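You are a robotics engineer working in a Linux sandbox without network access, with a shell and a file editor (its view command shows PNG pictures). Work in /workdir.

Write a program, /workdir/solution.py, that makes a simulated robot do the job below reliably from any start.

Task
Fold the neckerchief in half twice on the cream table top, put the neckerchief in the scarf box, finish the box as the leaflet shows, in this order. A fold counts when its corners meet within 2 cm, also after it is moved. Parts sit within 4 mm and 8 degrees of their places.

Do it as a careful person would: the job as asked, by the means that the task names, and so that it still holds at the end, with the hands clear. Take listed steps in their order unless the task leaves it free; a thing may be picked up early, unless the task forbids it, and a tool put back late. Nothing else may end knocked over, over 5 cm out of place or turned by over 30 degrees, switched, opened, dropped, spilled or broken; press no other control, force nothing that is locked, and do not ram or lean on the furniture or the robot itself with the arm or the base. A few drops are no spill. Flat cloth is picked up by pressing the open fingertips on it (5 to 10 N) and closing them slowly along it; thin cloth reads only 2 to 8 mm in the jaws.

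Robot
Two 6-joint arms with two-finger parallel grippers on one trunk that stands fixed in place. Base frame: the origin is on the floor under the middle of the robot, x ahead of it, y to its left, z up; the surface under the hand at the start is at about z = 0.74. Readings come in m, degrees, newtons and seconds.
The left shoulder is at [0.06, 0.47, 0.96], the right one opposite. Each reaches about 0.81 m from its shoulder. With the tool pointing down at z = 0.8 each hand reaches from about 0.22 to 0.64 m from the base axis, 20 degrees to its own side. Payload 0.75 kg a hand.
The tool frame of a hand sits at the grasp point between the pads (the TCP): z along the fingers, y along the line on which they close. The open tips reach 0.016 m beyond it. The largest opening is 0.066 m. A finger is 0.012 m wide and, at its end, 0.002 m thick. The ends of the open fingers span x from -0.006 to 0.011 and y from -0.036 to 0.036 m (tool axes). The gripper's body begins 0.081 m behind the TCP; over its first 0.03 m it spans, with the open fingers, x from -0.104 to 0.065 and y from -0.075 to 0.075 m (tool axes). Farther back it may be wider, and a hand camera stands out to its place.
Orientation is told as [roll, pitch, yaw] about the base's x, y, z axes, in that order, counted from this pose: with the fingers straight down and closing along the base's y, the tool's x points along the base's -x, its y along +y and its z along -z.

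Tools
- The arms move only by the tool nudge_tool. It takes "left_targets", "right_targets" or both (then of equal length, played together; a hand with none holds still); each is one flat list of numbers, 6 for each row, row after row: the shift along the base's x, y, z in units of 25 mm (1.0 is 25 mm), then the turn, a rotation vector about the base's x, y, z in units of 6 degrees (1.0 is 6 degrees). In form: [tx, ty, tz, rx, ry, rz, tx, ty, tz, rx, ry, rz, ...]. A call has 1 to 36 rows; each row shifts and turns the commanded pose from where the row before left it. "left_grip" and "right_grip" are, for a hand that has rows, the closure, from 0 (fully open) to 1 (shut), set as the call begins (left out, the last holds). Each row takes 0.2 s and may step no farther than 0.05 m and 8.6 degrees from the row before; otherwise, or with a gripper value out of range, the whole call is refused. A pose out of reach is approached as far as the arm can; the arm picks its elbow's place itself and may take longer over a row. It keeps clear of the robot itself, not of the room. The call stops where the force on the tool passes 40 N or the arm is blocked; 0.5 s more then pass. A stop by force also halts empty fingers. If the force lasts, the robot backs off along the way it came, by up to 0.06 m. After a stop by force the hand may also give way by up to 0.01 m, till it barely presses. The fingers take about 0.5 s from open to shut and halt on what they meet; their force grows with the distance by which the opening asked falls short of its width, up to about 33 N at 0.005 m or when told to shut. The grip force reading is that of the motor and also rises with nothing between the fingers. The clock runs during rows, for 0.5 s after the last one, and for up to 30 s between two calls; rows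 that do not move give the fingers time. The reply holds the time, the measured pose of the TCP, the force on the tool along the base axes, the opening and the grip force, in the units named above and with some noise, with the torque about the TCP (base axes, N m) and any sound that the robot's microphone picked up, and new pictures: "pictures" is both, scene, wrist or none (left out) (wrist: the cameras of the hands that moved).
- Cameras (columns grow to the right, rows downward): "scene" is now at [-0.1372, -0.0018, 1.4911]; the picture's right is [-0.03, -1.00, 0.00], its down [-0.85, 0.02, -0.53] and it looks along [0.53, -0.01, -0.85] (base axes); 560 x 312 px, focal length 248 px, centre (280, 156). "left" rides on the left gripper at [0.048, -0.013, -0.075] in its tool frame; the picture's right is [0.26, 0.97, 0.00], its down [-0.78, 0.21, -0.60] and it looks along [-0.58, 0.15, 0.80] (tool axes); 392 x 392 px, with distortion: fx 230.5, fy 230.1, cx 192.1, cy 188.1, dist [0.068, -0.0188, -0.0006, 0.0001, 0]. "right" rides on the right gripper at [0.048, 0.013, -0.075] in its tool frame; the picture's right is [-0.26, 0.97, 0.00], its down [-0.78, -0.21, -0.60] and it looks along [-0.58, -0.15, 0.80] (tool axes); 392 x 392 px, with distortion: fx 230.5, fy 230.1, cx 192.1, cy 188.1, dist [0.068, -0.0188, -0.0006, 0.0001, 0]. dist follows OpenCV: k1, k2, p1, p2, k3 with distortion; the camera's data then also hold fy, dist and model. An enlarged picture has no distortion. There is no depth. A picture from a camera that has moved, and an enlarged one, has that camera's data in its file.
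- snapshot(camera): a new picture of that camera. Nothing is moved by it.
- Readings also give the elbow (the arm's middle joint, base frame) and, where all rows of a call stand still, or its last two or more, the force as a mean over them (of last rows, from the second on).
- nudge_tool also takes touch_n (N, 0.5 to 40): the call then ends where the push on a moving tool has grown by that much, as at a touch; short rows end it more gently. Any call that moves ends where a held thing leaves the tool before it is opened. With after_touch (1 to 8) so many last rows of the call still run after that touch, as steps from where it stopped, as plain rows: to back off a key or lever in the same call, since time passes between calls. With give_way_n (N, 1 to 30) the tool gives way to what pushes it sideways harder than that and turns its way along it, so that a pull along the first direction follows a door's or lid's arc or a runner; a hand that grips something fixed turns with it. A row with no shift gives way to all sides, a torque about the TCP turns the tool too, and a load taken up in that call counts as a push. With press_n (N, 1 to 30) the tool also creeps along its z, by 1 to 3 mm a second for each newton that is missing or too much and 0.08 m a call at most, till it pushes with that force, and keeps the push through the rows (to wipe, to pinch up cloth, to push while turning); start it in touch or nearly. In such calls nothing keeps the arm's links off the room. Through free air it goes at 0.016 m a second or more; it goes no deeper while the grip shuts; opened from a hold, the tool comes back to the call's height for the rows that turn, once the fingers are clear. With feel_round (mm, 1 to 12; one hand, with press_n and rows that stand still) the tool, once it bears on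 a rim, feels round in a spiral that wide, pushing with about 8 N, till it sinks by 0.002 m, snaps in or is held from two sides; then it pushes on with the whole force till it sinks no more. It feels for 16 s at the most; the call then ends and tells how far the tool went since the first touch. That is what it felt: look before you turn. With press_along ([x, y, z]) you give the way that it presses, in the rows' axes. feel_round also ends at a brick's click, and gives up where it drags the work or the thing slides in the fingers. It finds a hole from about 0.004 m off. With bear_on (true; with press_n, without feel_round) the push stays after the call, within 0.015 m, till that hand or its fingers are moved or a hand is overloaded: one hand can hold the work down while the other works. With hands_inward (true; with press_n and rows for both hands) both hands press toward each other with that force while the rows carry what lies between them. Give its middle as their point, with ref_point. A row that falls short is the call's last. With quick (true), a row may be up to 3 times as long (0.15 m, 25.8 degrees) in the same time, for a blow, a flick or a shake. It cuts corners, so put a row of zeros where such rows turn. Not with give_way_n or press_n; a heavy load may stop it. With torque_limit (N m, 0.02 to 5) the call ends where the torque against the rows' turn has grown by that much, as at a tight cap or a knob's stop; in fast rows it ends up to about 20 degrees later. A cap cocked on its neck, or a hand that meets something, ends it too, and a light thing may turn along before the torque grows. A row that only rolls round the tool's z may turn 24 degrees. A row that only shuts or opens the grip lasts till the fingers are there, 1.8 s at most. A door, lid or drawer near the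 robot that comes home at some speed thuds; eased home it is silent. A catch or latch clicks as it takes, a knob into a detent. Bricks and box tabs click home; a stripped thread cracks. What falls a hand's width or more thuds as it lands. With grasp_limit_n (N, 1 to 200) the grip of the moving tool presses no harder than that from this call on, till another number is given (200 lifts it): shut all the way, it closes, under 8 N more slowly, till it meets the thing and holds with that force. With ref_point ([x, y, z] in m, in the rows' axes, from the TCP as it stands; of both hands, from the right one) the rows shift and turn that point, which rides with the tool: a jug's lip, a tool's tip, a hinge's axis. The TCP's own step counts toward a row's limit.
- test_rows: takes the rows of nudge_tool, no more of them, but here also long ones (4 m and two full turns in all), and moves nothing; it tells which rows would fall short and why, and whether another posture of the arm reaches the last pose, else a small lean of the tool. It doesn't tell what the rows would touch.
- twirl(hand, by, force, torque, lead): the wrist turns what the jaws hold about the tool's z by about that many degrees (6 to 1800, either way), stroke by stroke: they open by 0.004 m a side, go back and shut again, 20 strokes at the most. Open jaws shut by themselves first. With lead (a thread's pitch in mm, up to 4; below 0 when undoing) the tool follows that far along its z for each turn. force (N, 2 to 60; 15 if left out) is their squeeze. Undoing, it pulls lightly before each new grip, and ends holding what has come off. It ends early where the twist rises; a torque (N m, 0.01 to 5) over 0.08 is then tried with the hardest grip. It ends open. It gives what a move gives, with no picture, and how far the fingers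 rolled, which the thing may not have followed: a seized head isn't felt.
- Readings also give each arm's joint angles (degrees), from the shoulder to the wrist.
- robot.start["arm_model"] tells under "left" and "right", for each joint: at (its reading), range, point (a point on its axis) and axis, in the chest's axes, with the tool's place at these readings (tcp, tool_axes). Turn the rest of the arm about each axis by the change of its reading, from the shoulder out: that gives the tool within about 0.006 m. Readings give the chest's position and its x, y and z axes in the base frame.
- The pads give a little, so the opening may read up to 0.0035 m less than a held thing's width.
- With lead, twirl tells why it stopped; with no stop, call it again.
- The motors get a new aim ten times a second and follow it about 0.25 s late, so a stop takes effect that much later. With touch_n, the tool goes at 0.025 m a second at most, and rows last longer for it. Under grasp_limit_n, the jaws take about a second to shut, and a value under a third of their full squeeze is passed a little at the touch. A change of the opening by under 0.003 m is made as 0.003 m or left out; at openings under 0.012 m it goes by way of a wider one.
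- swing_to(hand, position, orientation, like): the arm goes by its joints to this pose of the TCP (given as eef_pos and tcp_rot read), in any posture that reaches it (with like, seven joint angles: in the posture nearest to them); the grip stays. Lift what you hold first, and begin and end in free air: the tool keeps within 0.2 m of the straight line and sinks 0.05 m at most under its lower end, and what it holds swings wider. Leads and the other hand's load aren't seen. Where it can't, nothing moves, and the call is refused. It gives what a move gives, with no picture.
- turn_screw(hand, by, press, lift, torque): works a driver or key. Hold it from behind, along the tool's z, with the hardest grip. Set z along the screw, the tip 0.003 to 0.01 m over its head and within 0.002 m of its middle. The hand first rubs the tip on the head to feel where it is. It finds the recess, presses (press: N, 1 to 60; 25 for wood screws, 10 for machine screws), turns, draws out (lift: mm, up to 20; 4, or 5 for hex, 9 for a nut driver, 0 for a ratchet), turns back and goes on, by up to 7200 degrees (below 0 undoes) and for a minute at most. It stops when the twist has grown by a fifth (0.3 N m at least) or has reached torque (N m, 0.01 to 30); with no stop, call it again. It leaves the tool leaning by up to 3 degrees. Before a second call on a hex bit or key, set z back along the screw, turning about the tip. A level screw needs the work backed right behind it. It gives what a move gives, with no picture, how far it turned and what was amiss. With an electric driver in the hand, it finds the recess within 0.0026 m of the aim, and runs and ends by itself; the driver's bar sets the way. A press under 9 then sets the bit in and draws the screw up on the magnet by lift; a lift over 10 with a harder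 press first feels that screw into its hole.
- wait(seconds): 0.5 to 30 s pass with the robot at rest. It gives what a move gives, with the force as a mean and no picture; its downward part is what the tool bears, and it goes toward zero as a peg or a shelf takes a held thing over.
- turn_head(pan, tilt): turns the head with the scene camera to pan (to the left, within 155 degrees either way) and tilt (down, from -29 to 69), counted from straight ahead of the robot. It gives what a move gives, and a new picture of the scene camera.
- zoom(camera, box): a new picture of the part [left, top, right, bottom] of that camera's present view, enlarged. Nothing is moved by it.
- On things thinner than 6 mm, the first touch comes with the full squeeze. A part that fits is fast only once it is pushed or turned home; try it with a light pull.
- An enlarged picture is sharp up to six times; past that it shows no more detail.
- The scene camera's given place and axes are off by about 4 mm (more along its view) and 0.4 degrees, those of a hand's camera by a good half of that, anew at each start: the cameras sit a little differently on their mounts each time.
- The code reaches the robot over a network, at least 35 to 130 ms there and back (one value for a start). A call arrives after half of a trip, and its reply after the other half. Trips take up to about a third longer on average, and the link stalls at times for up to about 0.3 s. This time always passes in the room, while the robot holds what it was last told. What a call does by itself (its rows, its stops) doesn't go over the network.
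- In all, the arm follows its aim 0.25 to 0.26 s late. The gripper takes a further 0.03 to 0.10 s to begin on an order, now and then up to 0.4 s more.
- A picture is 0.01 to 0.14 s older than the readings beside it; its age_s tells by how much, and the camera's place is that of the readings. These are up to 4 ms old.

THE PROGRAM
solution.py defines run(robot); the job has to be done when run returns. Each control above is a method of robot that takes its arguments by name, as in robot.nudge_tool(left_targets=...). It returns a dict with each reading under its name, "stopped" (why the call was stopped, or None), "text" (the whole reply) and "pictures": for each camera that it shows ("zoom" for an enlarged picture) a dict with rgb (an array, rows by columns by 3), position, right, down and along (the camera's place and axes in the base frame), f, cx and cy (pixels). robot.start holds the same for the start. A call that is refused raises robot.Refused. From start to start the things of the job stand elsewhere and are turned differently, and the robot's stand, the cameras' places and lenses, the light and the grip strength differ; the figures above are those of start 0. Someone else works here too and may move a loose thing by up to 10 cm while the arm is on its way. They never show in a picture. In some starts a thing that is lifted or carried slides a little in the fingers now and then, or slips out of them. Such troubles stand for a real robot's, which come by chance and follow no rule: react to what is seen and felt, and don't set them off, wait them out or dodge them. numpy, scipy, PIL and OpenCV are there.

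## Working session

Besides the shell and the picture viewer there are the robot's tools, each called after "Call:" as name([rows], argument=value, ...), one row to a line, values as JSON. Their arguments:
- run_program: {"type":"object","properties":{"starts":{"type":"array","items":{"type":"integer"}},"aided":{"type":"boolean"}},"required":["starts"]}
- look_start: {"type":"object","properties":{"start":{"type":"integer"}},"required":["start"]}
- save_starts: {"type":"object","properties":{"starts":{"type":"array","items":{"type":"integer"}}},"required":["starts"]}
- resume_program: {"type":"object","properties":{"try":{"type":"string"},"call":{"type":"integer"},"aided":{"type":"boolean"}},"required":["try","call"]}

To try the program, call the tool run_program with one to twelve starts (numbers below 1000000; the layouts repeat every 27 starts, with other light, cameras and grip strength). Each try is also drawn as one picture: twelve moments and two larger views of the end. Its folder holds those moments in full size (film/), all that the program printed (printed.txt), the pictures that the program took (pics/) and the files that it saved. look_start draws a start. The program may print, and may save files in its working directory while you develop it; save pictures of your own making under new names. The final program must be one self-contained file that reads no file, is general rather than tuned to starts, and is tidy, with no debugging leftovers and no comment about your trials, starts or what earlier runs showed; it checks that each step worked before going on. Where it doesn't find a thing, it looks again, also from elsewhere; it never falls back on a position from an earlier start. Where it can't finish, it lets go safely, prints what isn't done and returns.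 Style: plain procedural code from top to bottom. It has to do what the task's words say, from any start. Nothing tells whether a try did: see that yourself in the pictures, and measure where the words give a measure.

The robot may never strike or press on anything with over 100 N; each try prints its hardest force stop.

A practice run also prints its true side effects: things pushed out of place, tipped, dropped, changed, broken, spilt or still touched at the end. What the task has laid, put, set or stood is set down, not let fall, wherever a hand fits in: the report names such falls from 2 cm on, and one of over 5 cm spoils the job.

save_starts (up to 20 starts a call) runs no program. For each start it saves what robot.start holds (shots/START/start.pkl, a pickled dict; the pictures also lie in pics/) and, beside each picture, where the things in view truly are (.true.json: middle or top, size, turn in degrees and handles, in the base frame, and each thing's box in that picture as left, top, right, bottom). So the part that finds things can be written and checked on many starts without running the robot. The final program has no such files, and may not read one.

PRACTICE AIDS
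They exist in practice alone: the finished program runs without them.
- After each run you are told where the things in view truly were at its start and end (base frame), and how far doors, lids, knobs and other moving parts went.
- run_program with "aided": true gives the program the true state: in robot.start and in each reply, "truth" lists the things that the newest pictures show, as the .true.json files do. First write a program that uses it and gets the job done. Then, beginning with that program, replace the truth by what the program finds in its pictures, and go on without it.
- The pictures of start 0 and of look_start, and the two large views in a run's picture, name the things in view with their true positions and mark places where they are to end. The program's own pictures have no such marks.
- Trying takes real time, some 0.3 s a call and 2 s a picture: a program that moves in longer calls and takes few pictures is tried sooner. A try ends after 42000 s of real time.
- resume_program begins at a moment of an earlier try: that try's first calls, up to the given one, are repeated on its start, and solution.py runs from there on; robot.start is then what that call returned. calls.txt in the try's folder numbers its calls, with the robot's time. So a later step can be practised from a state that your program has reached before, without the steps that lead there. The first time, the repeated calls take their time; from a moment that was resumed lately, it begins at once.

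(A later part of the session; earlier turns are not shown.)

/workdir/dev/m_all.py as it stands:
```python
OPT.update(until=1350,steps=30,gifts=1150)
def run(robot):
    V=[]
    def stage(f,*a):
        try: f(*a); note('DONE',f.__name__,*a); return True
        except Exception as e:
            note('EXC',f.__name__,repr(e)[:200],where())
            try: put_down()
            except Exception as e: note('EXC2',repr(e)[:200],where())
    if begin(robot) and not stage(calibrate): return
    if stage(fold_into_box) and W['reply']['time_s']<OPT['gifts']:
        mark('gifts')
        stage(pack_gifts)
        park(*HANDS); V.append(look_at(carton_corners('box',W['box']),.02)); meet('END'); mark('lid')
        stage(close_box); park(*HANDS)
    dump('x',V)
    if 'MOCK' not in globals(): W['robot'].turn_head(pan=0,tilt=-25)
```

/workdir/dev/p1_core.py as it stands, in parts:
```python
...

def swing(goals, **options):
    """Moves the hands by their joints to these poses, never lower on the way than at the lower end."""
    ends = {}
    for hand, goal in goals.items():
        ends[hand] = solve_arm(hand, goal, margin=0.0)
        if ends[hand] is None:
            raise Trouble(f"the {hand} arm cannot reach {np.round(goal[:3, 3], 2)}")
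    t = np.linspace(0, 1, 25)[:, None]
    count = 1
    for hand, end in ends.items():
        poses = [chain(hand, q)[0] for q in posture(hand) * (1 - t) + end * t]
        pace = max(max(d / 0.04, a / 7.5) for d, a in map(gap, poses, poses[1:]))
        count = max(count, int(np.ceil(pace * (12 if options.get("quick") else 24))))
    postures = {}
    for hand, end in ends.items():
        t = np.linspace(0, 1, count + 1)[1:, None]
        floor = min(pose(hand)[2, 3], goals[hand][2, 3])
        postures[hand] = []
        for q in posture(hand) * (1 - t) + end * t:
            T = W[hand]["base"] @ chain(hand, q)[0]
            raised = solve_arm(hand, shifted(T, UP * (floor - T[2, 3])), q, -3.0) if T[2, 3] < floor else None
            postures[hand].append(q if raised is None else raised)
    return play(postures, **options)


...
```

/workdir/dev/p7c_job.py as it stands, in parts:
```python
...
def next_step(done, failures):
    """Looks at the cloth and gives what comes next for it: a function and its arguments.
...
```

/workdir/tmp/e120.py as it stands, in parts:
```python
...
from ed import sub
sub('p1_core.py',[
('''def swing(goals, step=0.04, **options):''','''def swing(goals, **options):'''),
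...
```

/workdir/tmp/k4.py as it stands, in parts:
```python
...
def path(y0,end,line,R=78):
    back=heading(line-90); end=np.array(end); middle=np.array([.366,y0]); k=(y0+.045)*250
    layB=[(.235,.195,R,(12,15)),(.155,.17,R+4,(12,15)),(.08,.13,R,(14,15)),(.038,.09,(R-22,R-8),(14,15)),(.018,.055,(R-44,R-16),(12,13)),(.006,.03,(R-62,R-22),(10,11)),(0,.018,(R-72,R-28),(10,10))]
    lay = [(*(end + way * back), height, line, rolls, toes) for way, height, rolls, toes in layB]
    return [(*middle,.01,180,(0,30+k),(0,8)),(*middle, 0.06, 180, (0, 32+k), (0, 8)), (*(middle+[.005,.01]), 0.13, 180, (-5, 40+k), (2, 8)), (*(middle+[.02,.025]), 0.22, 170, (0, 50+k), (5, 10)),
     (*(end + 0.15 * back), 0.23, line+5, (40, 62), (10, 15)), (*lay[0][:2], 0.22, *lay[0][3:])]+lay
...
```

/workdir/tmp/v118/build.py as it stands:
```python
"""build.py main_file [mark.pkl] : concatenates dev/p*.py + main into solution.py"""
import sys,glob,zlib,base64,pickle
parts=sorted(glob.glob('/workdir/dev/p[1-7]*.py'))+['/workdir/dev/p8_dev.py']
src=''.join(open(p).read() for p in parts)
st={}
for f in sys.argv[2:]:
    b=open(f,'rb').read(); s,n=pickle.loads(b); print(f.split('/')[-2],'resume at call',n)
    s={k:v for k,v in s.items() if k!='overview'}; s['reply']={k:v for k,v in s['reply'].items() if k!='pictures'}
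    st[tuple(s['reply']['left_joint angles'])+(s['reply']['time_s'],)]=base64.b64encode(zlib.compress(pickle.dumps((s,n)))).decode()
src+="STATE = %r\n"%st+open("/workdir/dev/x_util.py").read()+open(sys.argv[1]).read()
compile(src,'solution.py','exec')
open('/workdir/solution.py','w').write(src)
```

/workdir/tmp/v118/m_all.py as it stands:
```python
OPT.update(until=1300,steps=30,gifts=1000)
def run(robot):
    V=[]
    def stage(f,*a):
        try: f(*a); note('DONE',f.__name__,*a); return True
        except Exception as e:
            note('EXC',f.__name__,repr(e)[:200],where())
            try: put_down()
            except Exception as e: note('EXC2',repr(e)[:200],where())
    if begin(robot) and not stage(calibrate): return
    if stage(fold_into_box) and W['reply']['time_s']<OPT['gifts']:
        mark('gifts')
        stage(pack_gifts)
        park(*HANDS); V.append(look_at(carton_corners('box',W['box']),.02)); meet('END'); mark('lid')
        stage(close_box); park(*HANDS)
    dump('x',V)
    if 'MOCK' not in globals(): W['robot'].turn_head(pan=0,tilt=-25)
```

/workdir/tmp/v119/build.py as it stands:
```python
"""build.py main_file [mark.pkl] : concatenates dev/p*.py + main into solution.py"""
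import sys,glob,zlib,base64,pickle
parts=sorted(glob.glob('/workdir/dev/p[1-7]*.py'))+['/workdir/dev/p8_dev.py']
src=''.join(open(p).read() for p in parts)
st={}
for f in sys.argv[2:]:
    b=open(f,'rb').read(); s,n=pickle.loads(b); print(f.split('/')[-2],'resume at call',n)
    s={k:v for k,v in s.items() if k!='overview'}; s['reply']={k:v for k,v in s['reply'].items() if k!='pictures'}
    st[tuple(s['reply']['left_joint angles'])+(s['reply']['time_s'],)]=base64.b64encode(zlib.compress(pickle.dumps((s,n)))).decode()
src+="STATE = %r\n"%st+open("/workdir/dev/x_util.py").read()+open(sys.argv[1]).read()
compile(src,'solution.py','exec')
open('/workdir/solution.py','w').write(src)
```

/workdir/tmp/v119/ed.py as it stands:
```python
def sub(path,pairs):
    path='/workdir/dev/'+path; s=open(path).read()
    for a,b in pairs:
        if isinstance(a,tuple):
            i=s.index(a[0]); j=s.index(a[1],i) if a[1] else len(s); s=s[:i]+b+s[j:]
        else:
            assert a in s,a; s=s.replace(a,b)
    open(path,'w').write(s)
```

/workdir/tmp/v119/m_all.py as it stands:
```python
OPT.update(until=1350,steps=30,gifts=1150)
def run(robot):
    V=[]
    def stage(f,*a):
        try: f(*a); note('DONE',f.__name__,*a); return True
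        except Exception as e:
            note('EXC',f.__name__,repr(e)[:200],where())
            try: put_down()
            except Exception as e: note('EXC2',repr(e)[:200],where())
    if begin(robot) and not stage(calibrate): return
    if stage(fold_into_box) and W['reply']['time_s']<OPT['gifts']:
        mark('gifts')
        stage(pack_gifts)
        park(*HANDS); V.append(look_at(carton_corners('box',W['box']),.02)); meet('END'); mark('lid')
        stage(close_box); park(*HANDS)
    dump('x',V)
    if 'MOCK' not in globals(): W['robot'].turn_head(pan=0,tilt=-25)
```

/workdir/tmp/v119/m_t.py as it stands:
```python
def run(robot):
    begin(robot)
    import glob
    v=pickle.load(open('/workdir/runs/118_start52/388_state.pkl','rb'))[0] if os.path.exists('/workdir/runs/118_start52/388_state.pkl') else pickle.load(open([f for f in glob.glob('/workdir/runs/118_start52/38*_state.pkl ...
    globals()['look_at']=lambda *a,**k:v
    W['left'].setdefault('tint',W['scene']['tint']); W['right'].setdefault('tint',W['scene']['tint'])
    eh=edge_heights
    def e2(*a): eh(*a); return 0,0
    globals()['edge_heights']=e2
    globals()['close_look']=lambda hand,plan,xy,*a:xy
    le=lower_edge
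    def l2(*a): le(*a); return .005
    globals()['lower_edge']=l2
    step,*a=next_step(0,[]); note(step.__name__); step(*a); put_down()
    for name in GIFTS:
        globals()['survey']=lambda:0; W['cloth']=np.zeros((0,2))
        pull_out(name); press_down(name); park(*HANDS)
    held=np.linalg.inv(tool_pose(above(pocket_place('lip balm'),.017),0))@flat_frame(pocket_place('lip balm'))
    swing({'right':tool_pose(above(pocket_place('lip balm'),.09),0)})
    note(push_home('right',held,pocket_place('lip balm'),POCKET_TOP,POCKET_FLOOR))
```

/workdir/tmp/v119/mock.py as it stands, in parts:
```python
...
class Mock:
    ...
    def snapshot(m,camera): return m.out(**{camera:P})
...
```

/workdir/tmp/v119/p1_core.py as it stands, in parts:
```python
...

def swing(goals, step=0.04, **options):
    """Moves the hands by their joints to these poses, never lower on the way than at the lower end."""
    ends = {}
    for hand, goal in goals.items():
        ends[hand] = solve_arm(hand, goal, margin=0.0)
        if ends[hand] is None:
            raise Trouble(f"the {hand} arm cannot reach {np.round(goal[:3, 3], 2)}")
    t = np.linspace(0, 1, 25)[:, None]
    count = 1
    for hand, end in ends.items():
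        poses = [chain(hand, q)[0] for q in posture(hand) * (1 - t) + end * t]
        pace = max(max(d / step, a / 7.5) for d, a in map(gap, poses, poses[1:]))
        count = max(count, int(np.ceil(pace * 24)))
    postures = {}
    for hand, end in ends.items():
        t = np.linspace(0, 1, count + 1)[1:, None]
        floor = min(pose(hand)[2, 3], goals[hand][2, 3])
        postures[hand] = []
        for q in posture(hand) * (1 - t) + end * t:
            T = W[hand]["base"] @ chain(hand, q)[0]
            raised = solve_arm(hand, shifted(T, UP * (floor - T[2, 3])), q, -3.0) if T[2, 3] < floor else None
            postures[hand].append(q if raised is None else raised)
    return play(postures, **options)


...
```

```bash
cd /workdir && cat dev/p6_print.py
```

```text
# ---------------------------------------------------------------- reading the neckerchief's print

CLOTH = 0.39                                # length of a side
LYING = 0.002                               # height of the cloth's upper face on the table
CELL = 0.002


def ink_of_print(u, v):
    """The print at the distances u and v from two edges: 1 is white, 0 red and -1 blue."""
    inside = np.minimum(np.minimum(u, CLOTH - u), np.minimum(v, CLOTH - v))
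    i, j = np.round((u - CLOTH / 2) / 0.03), np.round((v - CLOTH / 2) / 0.03)
    off = abs(u - CLOTH / 2 - 0.03 * i) + abs(v - CLOTH / 2 - 0.03 * j)
    dots = np.where((i + j) % 2, off < 0.008, 0.6 * (off < 0.0035)) * (inside > 0.06)
    return dots + (abs(inside - 0.0172) < 0.0033) - 1.0 * (abs(inside - 0.0455) < 0.0055)


def soft_print(blur):
    """The blurred print, one cell a millimetre."""
    if ("print", blur) not in W:
        u, v = (np.mgrid[:round(CLOTH * 1000), :round(CLOTH * 1000)] + 0.5) / 1000
        W["print", blur] = cv2.GaussianBlur(ink_of_print(u, v).astype(np.float32), (0, 0), blur * 1000)
    return W["print", blur]


def cloth_plan(view, low, high, height=LYING, cell=CELL):
    """The inks that a picture shows between two corners of the table, redrawn from above."""
    fine, seen = plan_of(view, low, np.asarray(high) + 1e-6, height, cell / 2)
    red, blue, light = colour(view, fine, 0.5)
    if view["camera"] != "scene":           # the black fingers hide what is behind them
        seen &= cv2.dilate(((light < -1.1) & (red < 0.3) & (blue < 0.3)).astype(np.uint8), np.ones((5, 5))) == 0
    ink = np.clip((0.8 - red) / 0.6, 0, 1) * np.clip((0.28 - blue) / 0.08, -1, 1)
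    rows, columns = np.array(ink.shape) // 2 * 2
    ink, red, seen = (cv2.resize(part[:rows, :columns].astype(np.float32), (columns // 2, rows // 2), interpolation=cv2.INTER_AREA)
                      for part in (ink * seen, cloth_red(view, fine) & seen, seen))
    return {"ink": ink, "red": red > 0.5, "seen": seen > 0.9, "low": np.asarray(low) + cell / 4, "cell": cell}


def plan_sample(plan, image, points):
    """The values of an image that is laid out like the plan, at these points of the table."""
    return map_coordinates(image.astype(np.float32, copy=False), np.moveaxis((points - plan["low"]) / plan["cell"], -1, 0), order=1)


def plan_at(plan, points, blur):
    """The blurred ink at these points of the table, and how well they are seen."""
    if blur not in plan:
        plan[blur] = [cv2.GaussianBlur(plan[part].astype(np.float32), (0, 0), blur / plan["cell"]) for part in ("ink", "seen")]
    return [plan_sample(plan, part, points) for part in plan[blur]]


def print_misses(plan, sheet, uv, blur):
    """How the plan differs from the print at the cloth points uv, laid out by sheet = (corner, way of u, way of v)."""
    ink, seen = plan_at(plan, on_sheet(sheet, uv), blur)
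    due = map_coordinates(soft_print(blur + 0.0003), uv.T * 1000 - 0.5, order=1, mode="nearest")
    return (ink - seen * due) / max(np.linalg.norm(seen * due), 1e-3) + (seen.mean() < 0.4) / np.sqrt(len(uv))


def on_sheet(sheet, uv):
    return sheet[0] + np.asarray(uv, float) @ sheet[1:]


def patch(u_range, v_range):
    return np.mgrid[u_range[0]:u_range[1]:0.0025, v_range[0]:v_range[1]:0.0025].reshape(2, -1).T


def fit_print(plan, sheet, uv, blurs=(0.003, 0.0015)):
    """Shifts, turns and shears the sheet till its print matches the plan at uv; gives it with what is left over."""
    middle = uv.mean(0)

    def laid(x):
        ways = np.array([heading(x[2]) * x[4], heading(x[3]) * x[5]])
        return np.vstack([x[:2] - middle @ ways, ways])
    x = guess = np.r_[on_sheet(sheet, middle), bearing(sheet[1]), bearing(sheet[2]), 1.0, 1.0]
    for blur in blurs:
        x = least_squares(lambda x: np.r_[print_misses(plan, laid(x), uv, blur), (x - guess) * [12, 12, 0.008, 0.008, 2, 2]], x,
                          x_scale=[1e-3, 1e-3, 1.0, 1.0, 0.02, 0.02], max_nfev=12).x
    return laid(x), float((print_misses(plan, laid(x), uv, blurs[-1]) ** 2).sum())


CORNER_PATCH = patch((0.006, 0.085), (0.006, 0.085))


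def find_corners(plan, limit=0.5):
    """The cloth's corners that lie flat and in sight, clearest first: (sheet, how badly the print matches)."""
    ink = cv2.GaussianBlur(plan["ink"], (0, 0), 0.002 / plan["cell"])
    reach = int(0.1 / plan["cell"])
    grid = np.stack(np.mgrid[-reach:reach + 1, -reach:reach + 1], -1) * plan["cell"]
    halves = {1: [], -1: []}
    for angle in range(0, 360, 6):
        for side, misses in halves.items():
            u, v = grid @ heading(angle), grid @ heading(angle + 90 * side)
            used = ((v > 0.005) & (v < np.minimum(u, 0.062)) & (u < 0.085)).astype(np.float32)
            due = used * map_coordinates(soft_print(0.0023), [u * 1000, v * 1000], order=1, mode="nearest")
            misses.append(1 + (cv2.filter2D(ink * ink, -1, used) - 2 * cv2.filter2D(ink, -1, due)) / (due ** 2).sum())
    first, second = np.array(halves[1]), np.array(halves[-1])
    both = np.array([first + np.roll(second, -k, 0) + 0.02 * abs(k - 15) for k in range(12, 19)])
    best = both.min((0, 1)) / 2
    fits = []
    while best.min() < limit + 0.25 and len(fits) < 8:
        i, j = np.unravel_index(best.argmin(), best.shape)
        k, angle = np.unravel_index(both[:, :, i, j].argmin(), both.shape[:2])
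        sheet = np.array([plan["low"] + plan["cell"] * np.array([i, j]), heading(6 * angle), heading(6 * (angle + 12 + k))])
        fits.append(fit_print(plan, sheet, CORNER_PATCH))
        cv2.circle(best, (int(j), int(i)), int(0.035 / plan["cell"]), 9.0, -1)
    corners = []
    for sheet, miss in sorted(fits, key=lambda fit: fit[1]):
        if miss < limit and abs(sheet[1] @ sheet[2]) < 0.42 and all(dist(sheet[0], other[0]) > 0.025 for other, _ in corners):
            corners.append((sheet, miss))
    return corners


NODES = np.linspace(0.03, CLOTH - 0.03, 7)  # the print is followed from node to node


def node_patch(node):
    return patch(*np.clip(NODES[list(node), None] + [-0.045, 0.045], [0.006, 0.08], [CLOTH - 0.08, CLOTH - 0.006]))


def follow_print(plan, corner):
    """How the cloth lies as far as its print can be followed from a corner: a sheet for each node (i, j)."""
    sheets, waiting, tried = {}, [(0.0, (0, 0), corner)], []
    while waiting:
        waiting.sort(key=lambda entry: -entry[0])
        _, node, guess = waiting.pop()
        if node in sheets or tried.count(node) > 1:
            continue
        tried.append(node)
        sheet, miss = fit_print(plan, guess, node_patch(node), (0.004, 0.002))
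        uv = NODES[list(node)]
        if miss < 0.3 and dist(on_sheet(sheet, uv), on_sheet(guess, uv)) < 0.01 and abs(sheet[1] @ sheet[2]) < 0.45:
            sheets[node] = sheet
            waiting += [(miss, (node[0] + i, node[1] + j), sheet) for i, j in ((1, 0), (0, 1), (-1, 0), (0, -1))
                        if 0 <= node[0] + i < len(NODES) and 0 <= node[1] + j < len(NODES)]
    return sheets


def flipped(sheet):
    return sheet[[0, 2, 1]]


def flat_part(plan, corners):
    """The largest part of the cloth that can be followed from one of its corners."""
    best = {}
    for corner in corners:
        if all(dist(on_sheet(sheet, NODES[list(node)]), corner[0]) > 0.06 for node, sheet in best.items()):
            best = max(best, follow_print(plan, corner), key=len)
    return best


def by_edges(sheets):
    """The same sheets four times, told from each edge in turn; the next edge begins where this one ends."""
    edges = [sheets]
    for _ in range(3):
        edges.append({(j, len(NODES) - 1 - i): np.array([on_sheet(sheet, (CLOTH, 0)), sheet[2], -sheet[1]])
                      for (i, j), sheet in edges[-1].items()})
    return edges


def cloth_middle():
    """The y on which the cloth is spread: between box and lid, and as nearly ahead of the robot as can be."""
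    low, high = free_lane(0.23)
    return float(np.clip(0.0, low, high) if low < high else (low + high) / 2)


def see_cloth():
    """The plan of the table's middle, from the head camera."""
    low, high = np.array([0.2, cloth_middle() - 0.3]), np.array([0.68, cloth_middle() + 0.3])
    view = look_at([above((x, y), 0.0) for x in (low[0] + 0.02, high[0]) for y in (low[1], high[1])], 0.0)
    plan = cloth_plan(view, low, high)
    plan["view"] = view  # DEV
    plan["bent"] = []                       # corners that are found curled or tucked under
    return plan


def cloth_outline(plan):
    """The outline of the largest piece of cloth in the plan, as cells and as a filled mask."""
    filled = np.zeros(plan["red"].shape, np.uint8)
    closed = cv2.morphologyEx(plan["red"].astype(np.uint8), cv2.MORPH_CLOSE, cv2.getStructuringElement(cv2.MORPH_ELLIPSE, (11, 11)))
    outlines = cv2.findContours(closed, cv2.RETR_EXTERNAL, cv2.CHAIN_APPROX_NONE)[0]
    if not outlines or max(map(cv2.contourArea, outlines)) * plan["cell"] ** 2 < 0.002:
        raise Trouble("the neckerchief is not in sight")
    outline = max(outlines, key=cv2.contourArea)
    return outline[:, 0, ::-1], cv2.drawContours(filled, [outline], -1, 1, -1)


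BORDER_PATCHES = [patch((CLOTH / 2 - 0.026, CLOTH / 2 + 0.026), (0.006, depth)) for depth in (0.036, 0.058)]


def find_borders(plan, worth):
    """The stretches of the outline that are worth something: (sheet with u = CLOTH / 2 there, how badly the hem's print matches)."""
    outline = plan["low"] + cloth_outline(plan)[0] * plan["cell"]
    borders = []
    for k in (k for k in range(0, len(outline), 6) if worth(outline[k]) > 0):
        along = unit(outline[(k + 9) % len(outline)] - outline[k - 9])
        guess = np.array([outline[k] - CLOTH / 2 * along, along, heading(bearing(along) + 90)])
        sheet, miss = fit_print(plan, guess, BORDER_PATCHES[0])
        if miss < 0.55 and abs((on_sheet(sheet, (CLOTH / 2, 0)) - outline[k]) @ guess[2]) < 0.007:
            borders.append((sheet, miss + 0.4 * min((print_misses(plan, sheet, BORDER_PATCHES[1], 0.002) ** 2).sum(), 0.8)))
        else:
            borders.append((guess, 1.1))
    return borders
```

```bash
cd /workdir && cat > tmp/e120b.py <<'EOF'
import sys; sys.path.insert(0,'/workdir/dev')
from ed import sub
sub('p1_core.py',[('def swing(goals, **options):','def swing(goals, step=0.04, **options):'),('max(d / 0.04, a / 7.5)','max(d / step, a / 7.5)')])
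sub('m_all.py',[('OPT.update(until=1350,steps=30,gifts=1150)','OPT.update(until=1350,box=1000,gifts=0)')])
sub('m_t.py',[('next_step(0,[])','next_step([],0)')])
EOF
python3 tmp/e120b.py
for m in 385 356; do f=$(ls runs/118_start52/mark_${m}_look.pkl); python3 dev/build.py dev/m_t.py $f; python3 dev/mock.py $f | tail -8; done; tail -40 tmp/mock/log.txt | cut -c1-150
```

```text
118_start52 resume at call 385
ok
118_start52 resume at call 356
ok
698 #478   sink [-0.032 -0.006  1.013] [5.5, -4.9, 2.2]
698 #479   sink [-0.032 -0.006 -1.986] [5.5, -4.9, 2.2]
698 #479 pressed down ring case [-0.032 -0.006 -4.986]
698 #482 quick rows 6 took 0.00 cpu 0.01
698 #482 move right guest soap [ 0.508 -0.436 90.096] (270, 0, 0.017) [  0.42   -0.162 135.   ]
698 #486 at grip [-0. -0. -0.]
698 #487 gripped 0.0032 0.0 [-0. -0. -0.]
698 #496   sink [-0.02  -0.002 16.003] [5.5, -4.9, 2.2]
698 #497   sink [-0.028 -0.002 13.005] [5.5, -4.9, 2.2]
698 #498   sink [-0.031 -0.003 10.007] [5.5, -4.9, 2.2]
698 #499   sink [-0.032 -0.003  7.009] [5.5, -4.9, 2.2]
698 #500   sink [-0.033 -0.003  4.011] [5.5, -4.9, 2.2]
698 #501   sink [-0.033 -0.003  1.013] [5.5, -4.9, 2.2]
698 #502   sink [-0.033 -0.003 -1.986] [5.5, -4.9, 2.2]
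698 #502 pressed down guest soap [-0.033 -0.003 -4.986]
698 #505 quick rows 6 took 0.00 cpu 0.01
698 #505 move right lip balm [ 0.508 -0.481 90.096] (270, 0, 0.017) [  0.42   -0.162 135.   ]
698 #509 at grip [-0.  0. -0.]
698 #510 gripped 0.0032 0.0 [-0.  0. -0.]
698 #519   sink [-0.02   0.    16.003] [5.5, -4.9, 2.2]
698 #520   sink [-0.028  0.    13.005] [5.5, -4.9, 2.2]
698 #521   sink [-0.031  0.    10.007] [5.5, -4.9, 2.2]
698 #522   sink [-0.033  0.     7.009] [5.5, -4.9, 2.2]
698 #523   sink [-0.033  0.     4.011] [5.5, -4.9, 2.2]
698 #524   sink [-0.033  0.     1.013] [5.5, -4.9, 2.2]
698 #525   sink [-0.033  0.    -1.985] [5.5, -4.9, 2.2]
698 #525 pressed down lip balm [-0.033  0.    -4.985]
698 #528 quick rows 5 took 0.00 cpu 0.01
698 #533   sink [-0.02   0.     0.002] [5.5, -4.9, 2.2]
698 #534   sink [-0.028  0.    -2.996] [5.5, -4.9, 2.2]
698 #534 over [ 0.     0.028 19.004] [0. 0. 0.] [5.5, -4.9, 2.2] 0.003999999999999997
698 #535   sink [-0.031  0.    15.006] [5.5, -4.9, 2.2]
698 #536   sink [-0.032  0.    12.008] [5.5, -4.9, 2.2]
698 #537   sink [-0.033  0.     9.01 ] [5.5, -4.9, 2.2]
698 #538   sink [-0.033  0.     6.011] [5.5, -4.9, 2.2]
698 #539   sink [-0.033  0.     3.013] [5.5, -4.9, 2.2]
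698 #540   sink [-0.033  0.     0.014] [5.5, -4.9, 2.2]
698 #541   sink [-0.033  0.    -2.985] [5.5, -4.9, 2.2]
698 #541 sunk [ 0.001  0.034 -1.985] [0. 0. 0.] [5.5, -4.9, 2.2] 0.003999999999999997
698 #541 True
```

```bash
cd /workdir; ls runs | tail -3; python3 dev/build.py dev/m_all.py; python3 dev/mock.py runs/118_start52/mark_385_look.pkl 2>&1 | tail -3; mkdir -p tmp/v120 && cp dev/p*.py dev/m_all.py tmp/v120/
```

```text
119_start45
119_start48
119_start50
    model = start["arm_model"][hand]
            ~~~~~^^^^^^^^^^^^^
KeyError: 'arm_model'
```

```bash
cd /workdir && cp solution.py tmp/sol120.py && cat > solution.py <<'EOF'
def run(robot):
    for _ in range(12):
        robot.snapshot(camera="scene")
EOF
```

```text
(no output)
```

Call:
run_program(starts=[0], aided=true)

```text
start 0: the program ran to its end; ended at 1 s after 12 calls; force stops 0; side effects: none; picture: runs/120_start0/film.png
truly, at the start (base frame, m): neckerchief middle [0.467, 0.0, 0.759], its own corners [[0.483, 0.082, 0.741], [0.401, -0.006, 0.741], [0.448, -0.144, 0.741], [0.556, -0.004, 0.741]], 22% lying open; scarf box top [0.359, -0.385, 0.744], turned -90.0 degrees; scarf box lid middle [0.422, 0.461, 0.766], turned -96.0 degrees; scent bottle middle [0.715, 0.154, 0.756], turned -11.0 degrees; cedar block middle [0.626, 0.424, 0.755], turned 90.0 degrees; ring case middle [0.594, 0.254, 0.755], turned 81.0 degrees; guest soap middle [0.575, -0.12, 0.754], turned 78.0 degrees; lip balm middle [0.613, -0.399, 0.754], turned -33.0 degrees; scarf box middle [0.39, -0.385, 0.76], turned -90.0 degrees
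truly, at the end (base frame, m): neckerchief middle [0.467, 0.0, 0.759], its own corners [[0.483, 0.082, 0.741], [0.401, -0.006, 0.741], [0.448, -0.144, 0.741], [0.556, -0.004, 0.741]], 22% lying open; scarf box top [0.359, -0.385, 0.744], turned -90.0 degrees; scarf box lid middle [0.422, 0.461, 0.766], turned -96.0 degrees; scent bottle middle [0.715, 0.154, 0.756], turned -11.0 degrees; cedar block middle [0.626, 0.424, 0.755], turned 90.0 degrees; ring case middle [0.594, 0.254, 0.755], turned 81.0 degrees; guest soap middle [0.575, -0.12, 0.754], turned 78.0 degrees; lip balm middle [0.613, -0.399, 0.754], turned -33.0 degrees; scarf box middle [0.39, -0.385, 0.76], turned -90.0 degrees
```

Call:
run_program(starts=[1], aided=true)

```text
start 1: the program ran to its end; ended at 2 s after 12 calls; force stops 0; side effects: none; picture: runs/121_start1/film.png
truly, at the start (base frame, m): neckerchief middle [0.411, -0.02, 0.761], its own corners [[0.378, 0.086, 0.741], [0.364, -0.036, 0.741], [0.48, -0.151, 0.741], [0.441, 0.03, 0.741]], 25% lying open; cream table top top [0.56, 0.0, 0.74], turned -90.0 degrees; scarf box top [0.359, -0.385, 0.744], turned -90.0 degrees; scarf box lid middle [0.38, 0.41, 0.766], turned -95.0 degrees; scent bottle middle [0.721, 0.333, 0.756], turned -116.0 degrees; cedar block middle [0.661, 0.289, 0.755], turned 177.0 degrees; ring case middle [0.594, 0.123, 0.755], turned 52.0 degrees; guest soap middle [0.64, -0.383, 0.754], turned 91.0 degrees; lip balm middle [0.58, -0.354, 0.754], turned -31.0 degrees
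truly, at the end (base frame, m): neckerchief middle [0.411, -0.02, 0.761], its own corners [[0.378, 0.086, 0.741], [0.364, -0.036, 0.741], [0.48, -0.151, 0.741], [0.441, 0.03, 0.741]], 25% lying open; cream table top top [0.56, 0.0, 0.74], turned -90.0 degrees; scarf box top [0.359, -0.385, 0.744], turned -90.0 degrees; scarf box lid middle [0.38, 0.41, 0.766], turned -95.0 degrees; scent bottle middle [0.721, 0.333, 0.756], turned -116.0 degrees; cedar block middle [0.661, 0.289, 0.755], turned 177.0 degrees; ring case middle [0.594, 0.123, 0.755], turned 52.0 degrees; guest soap middle [0.64, -0.383, 0.754], turned 91.0 degrees; lip balm middle [0.58, -0.354, 0.754], turned -31.0 degrees
```

```bash
cd /workdir; ls -l --time-style=full-iso runs/120_start0 runs/121_start1 | head -30; cp tmp/sol120.py solution.py
```

```text
runs/120_start0:
total 964
-rw-r--r-- 1 agent agent    207 1970-01-01 00:00:00.000000000 +0000 calls.txt
drwxr-xr-x 2 agent agent   4096 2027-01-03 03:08:55.662293833 +0000 film
-rw-r--r-- 1 agent agent 967657 1970-01-01 00:00:00.000000000 +0000 film.png
drwxr-xr-x 2 agent agent   4096 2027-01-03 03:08:52.316656006 +0000 pics
-rw-r--r-- 1 agent agent      0 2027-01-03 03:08:49.055285018 +0000 printed.txt
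-rw-r--r-- 1 agent agent     79 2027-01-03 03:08:48.792733055 +0000 solution.py

runs/121_start1:
total 996
-rw-r--r-- 1 agent agent     207 1970-01-01 00:00:00.000000000 +0000 calls.txt
drwxr-xr-x 2 agent agent    4096 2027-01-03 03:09:15.874292926 +0000 film
-rw-r--r-- 1 agent agent 1000721 1970-01-01 00:00:00.000000000 +0000 film.png
drwxr-xr-x 2 agent agent    4096 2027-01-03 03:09:12.360053925 +0000 pics
-rw-r--r-- 1 agent agent       0 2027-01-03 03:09:08.621251659 +0000 printed.txt
-rw-r--r-- 1 agent agent      79 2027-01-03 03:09:08.358935965 +0000 solution.py
```

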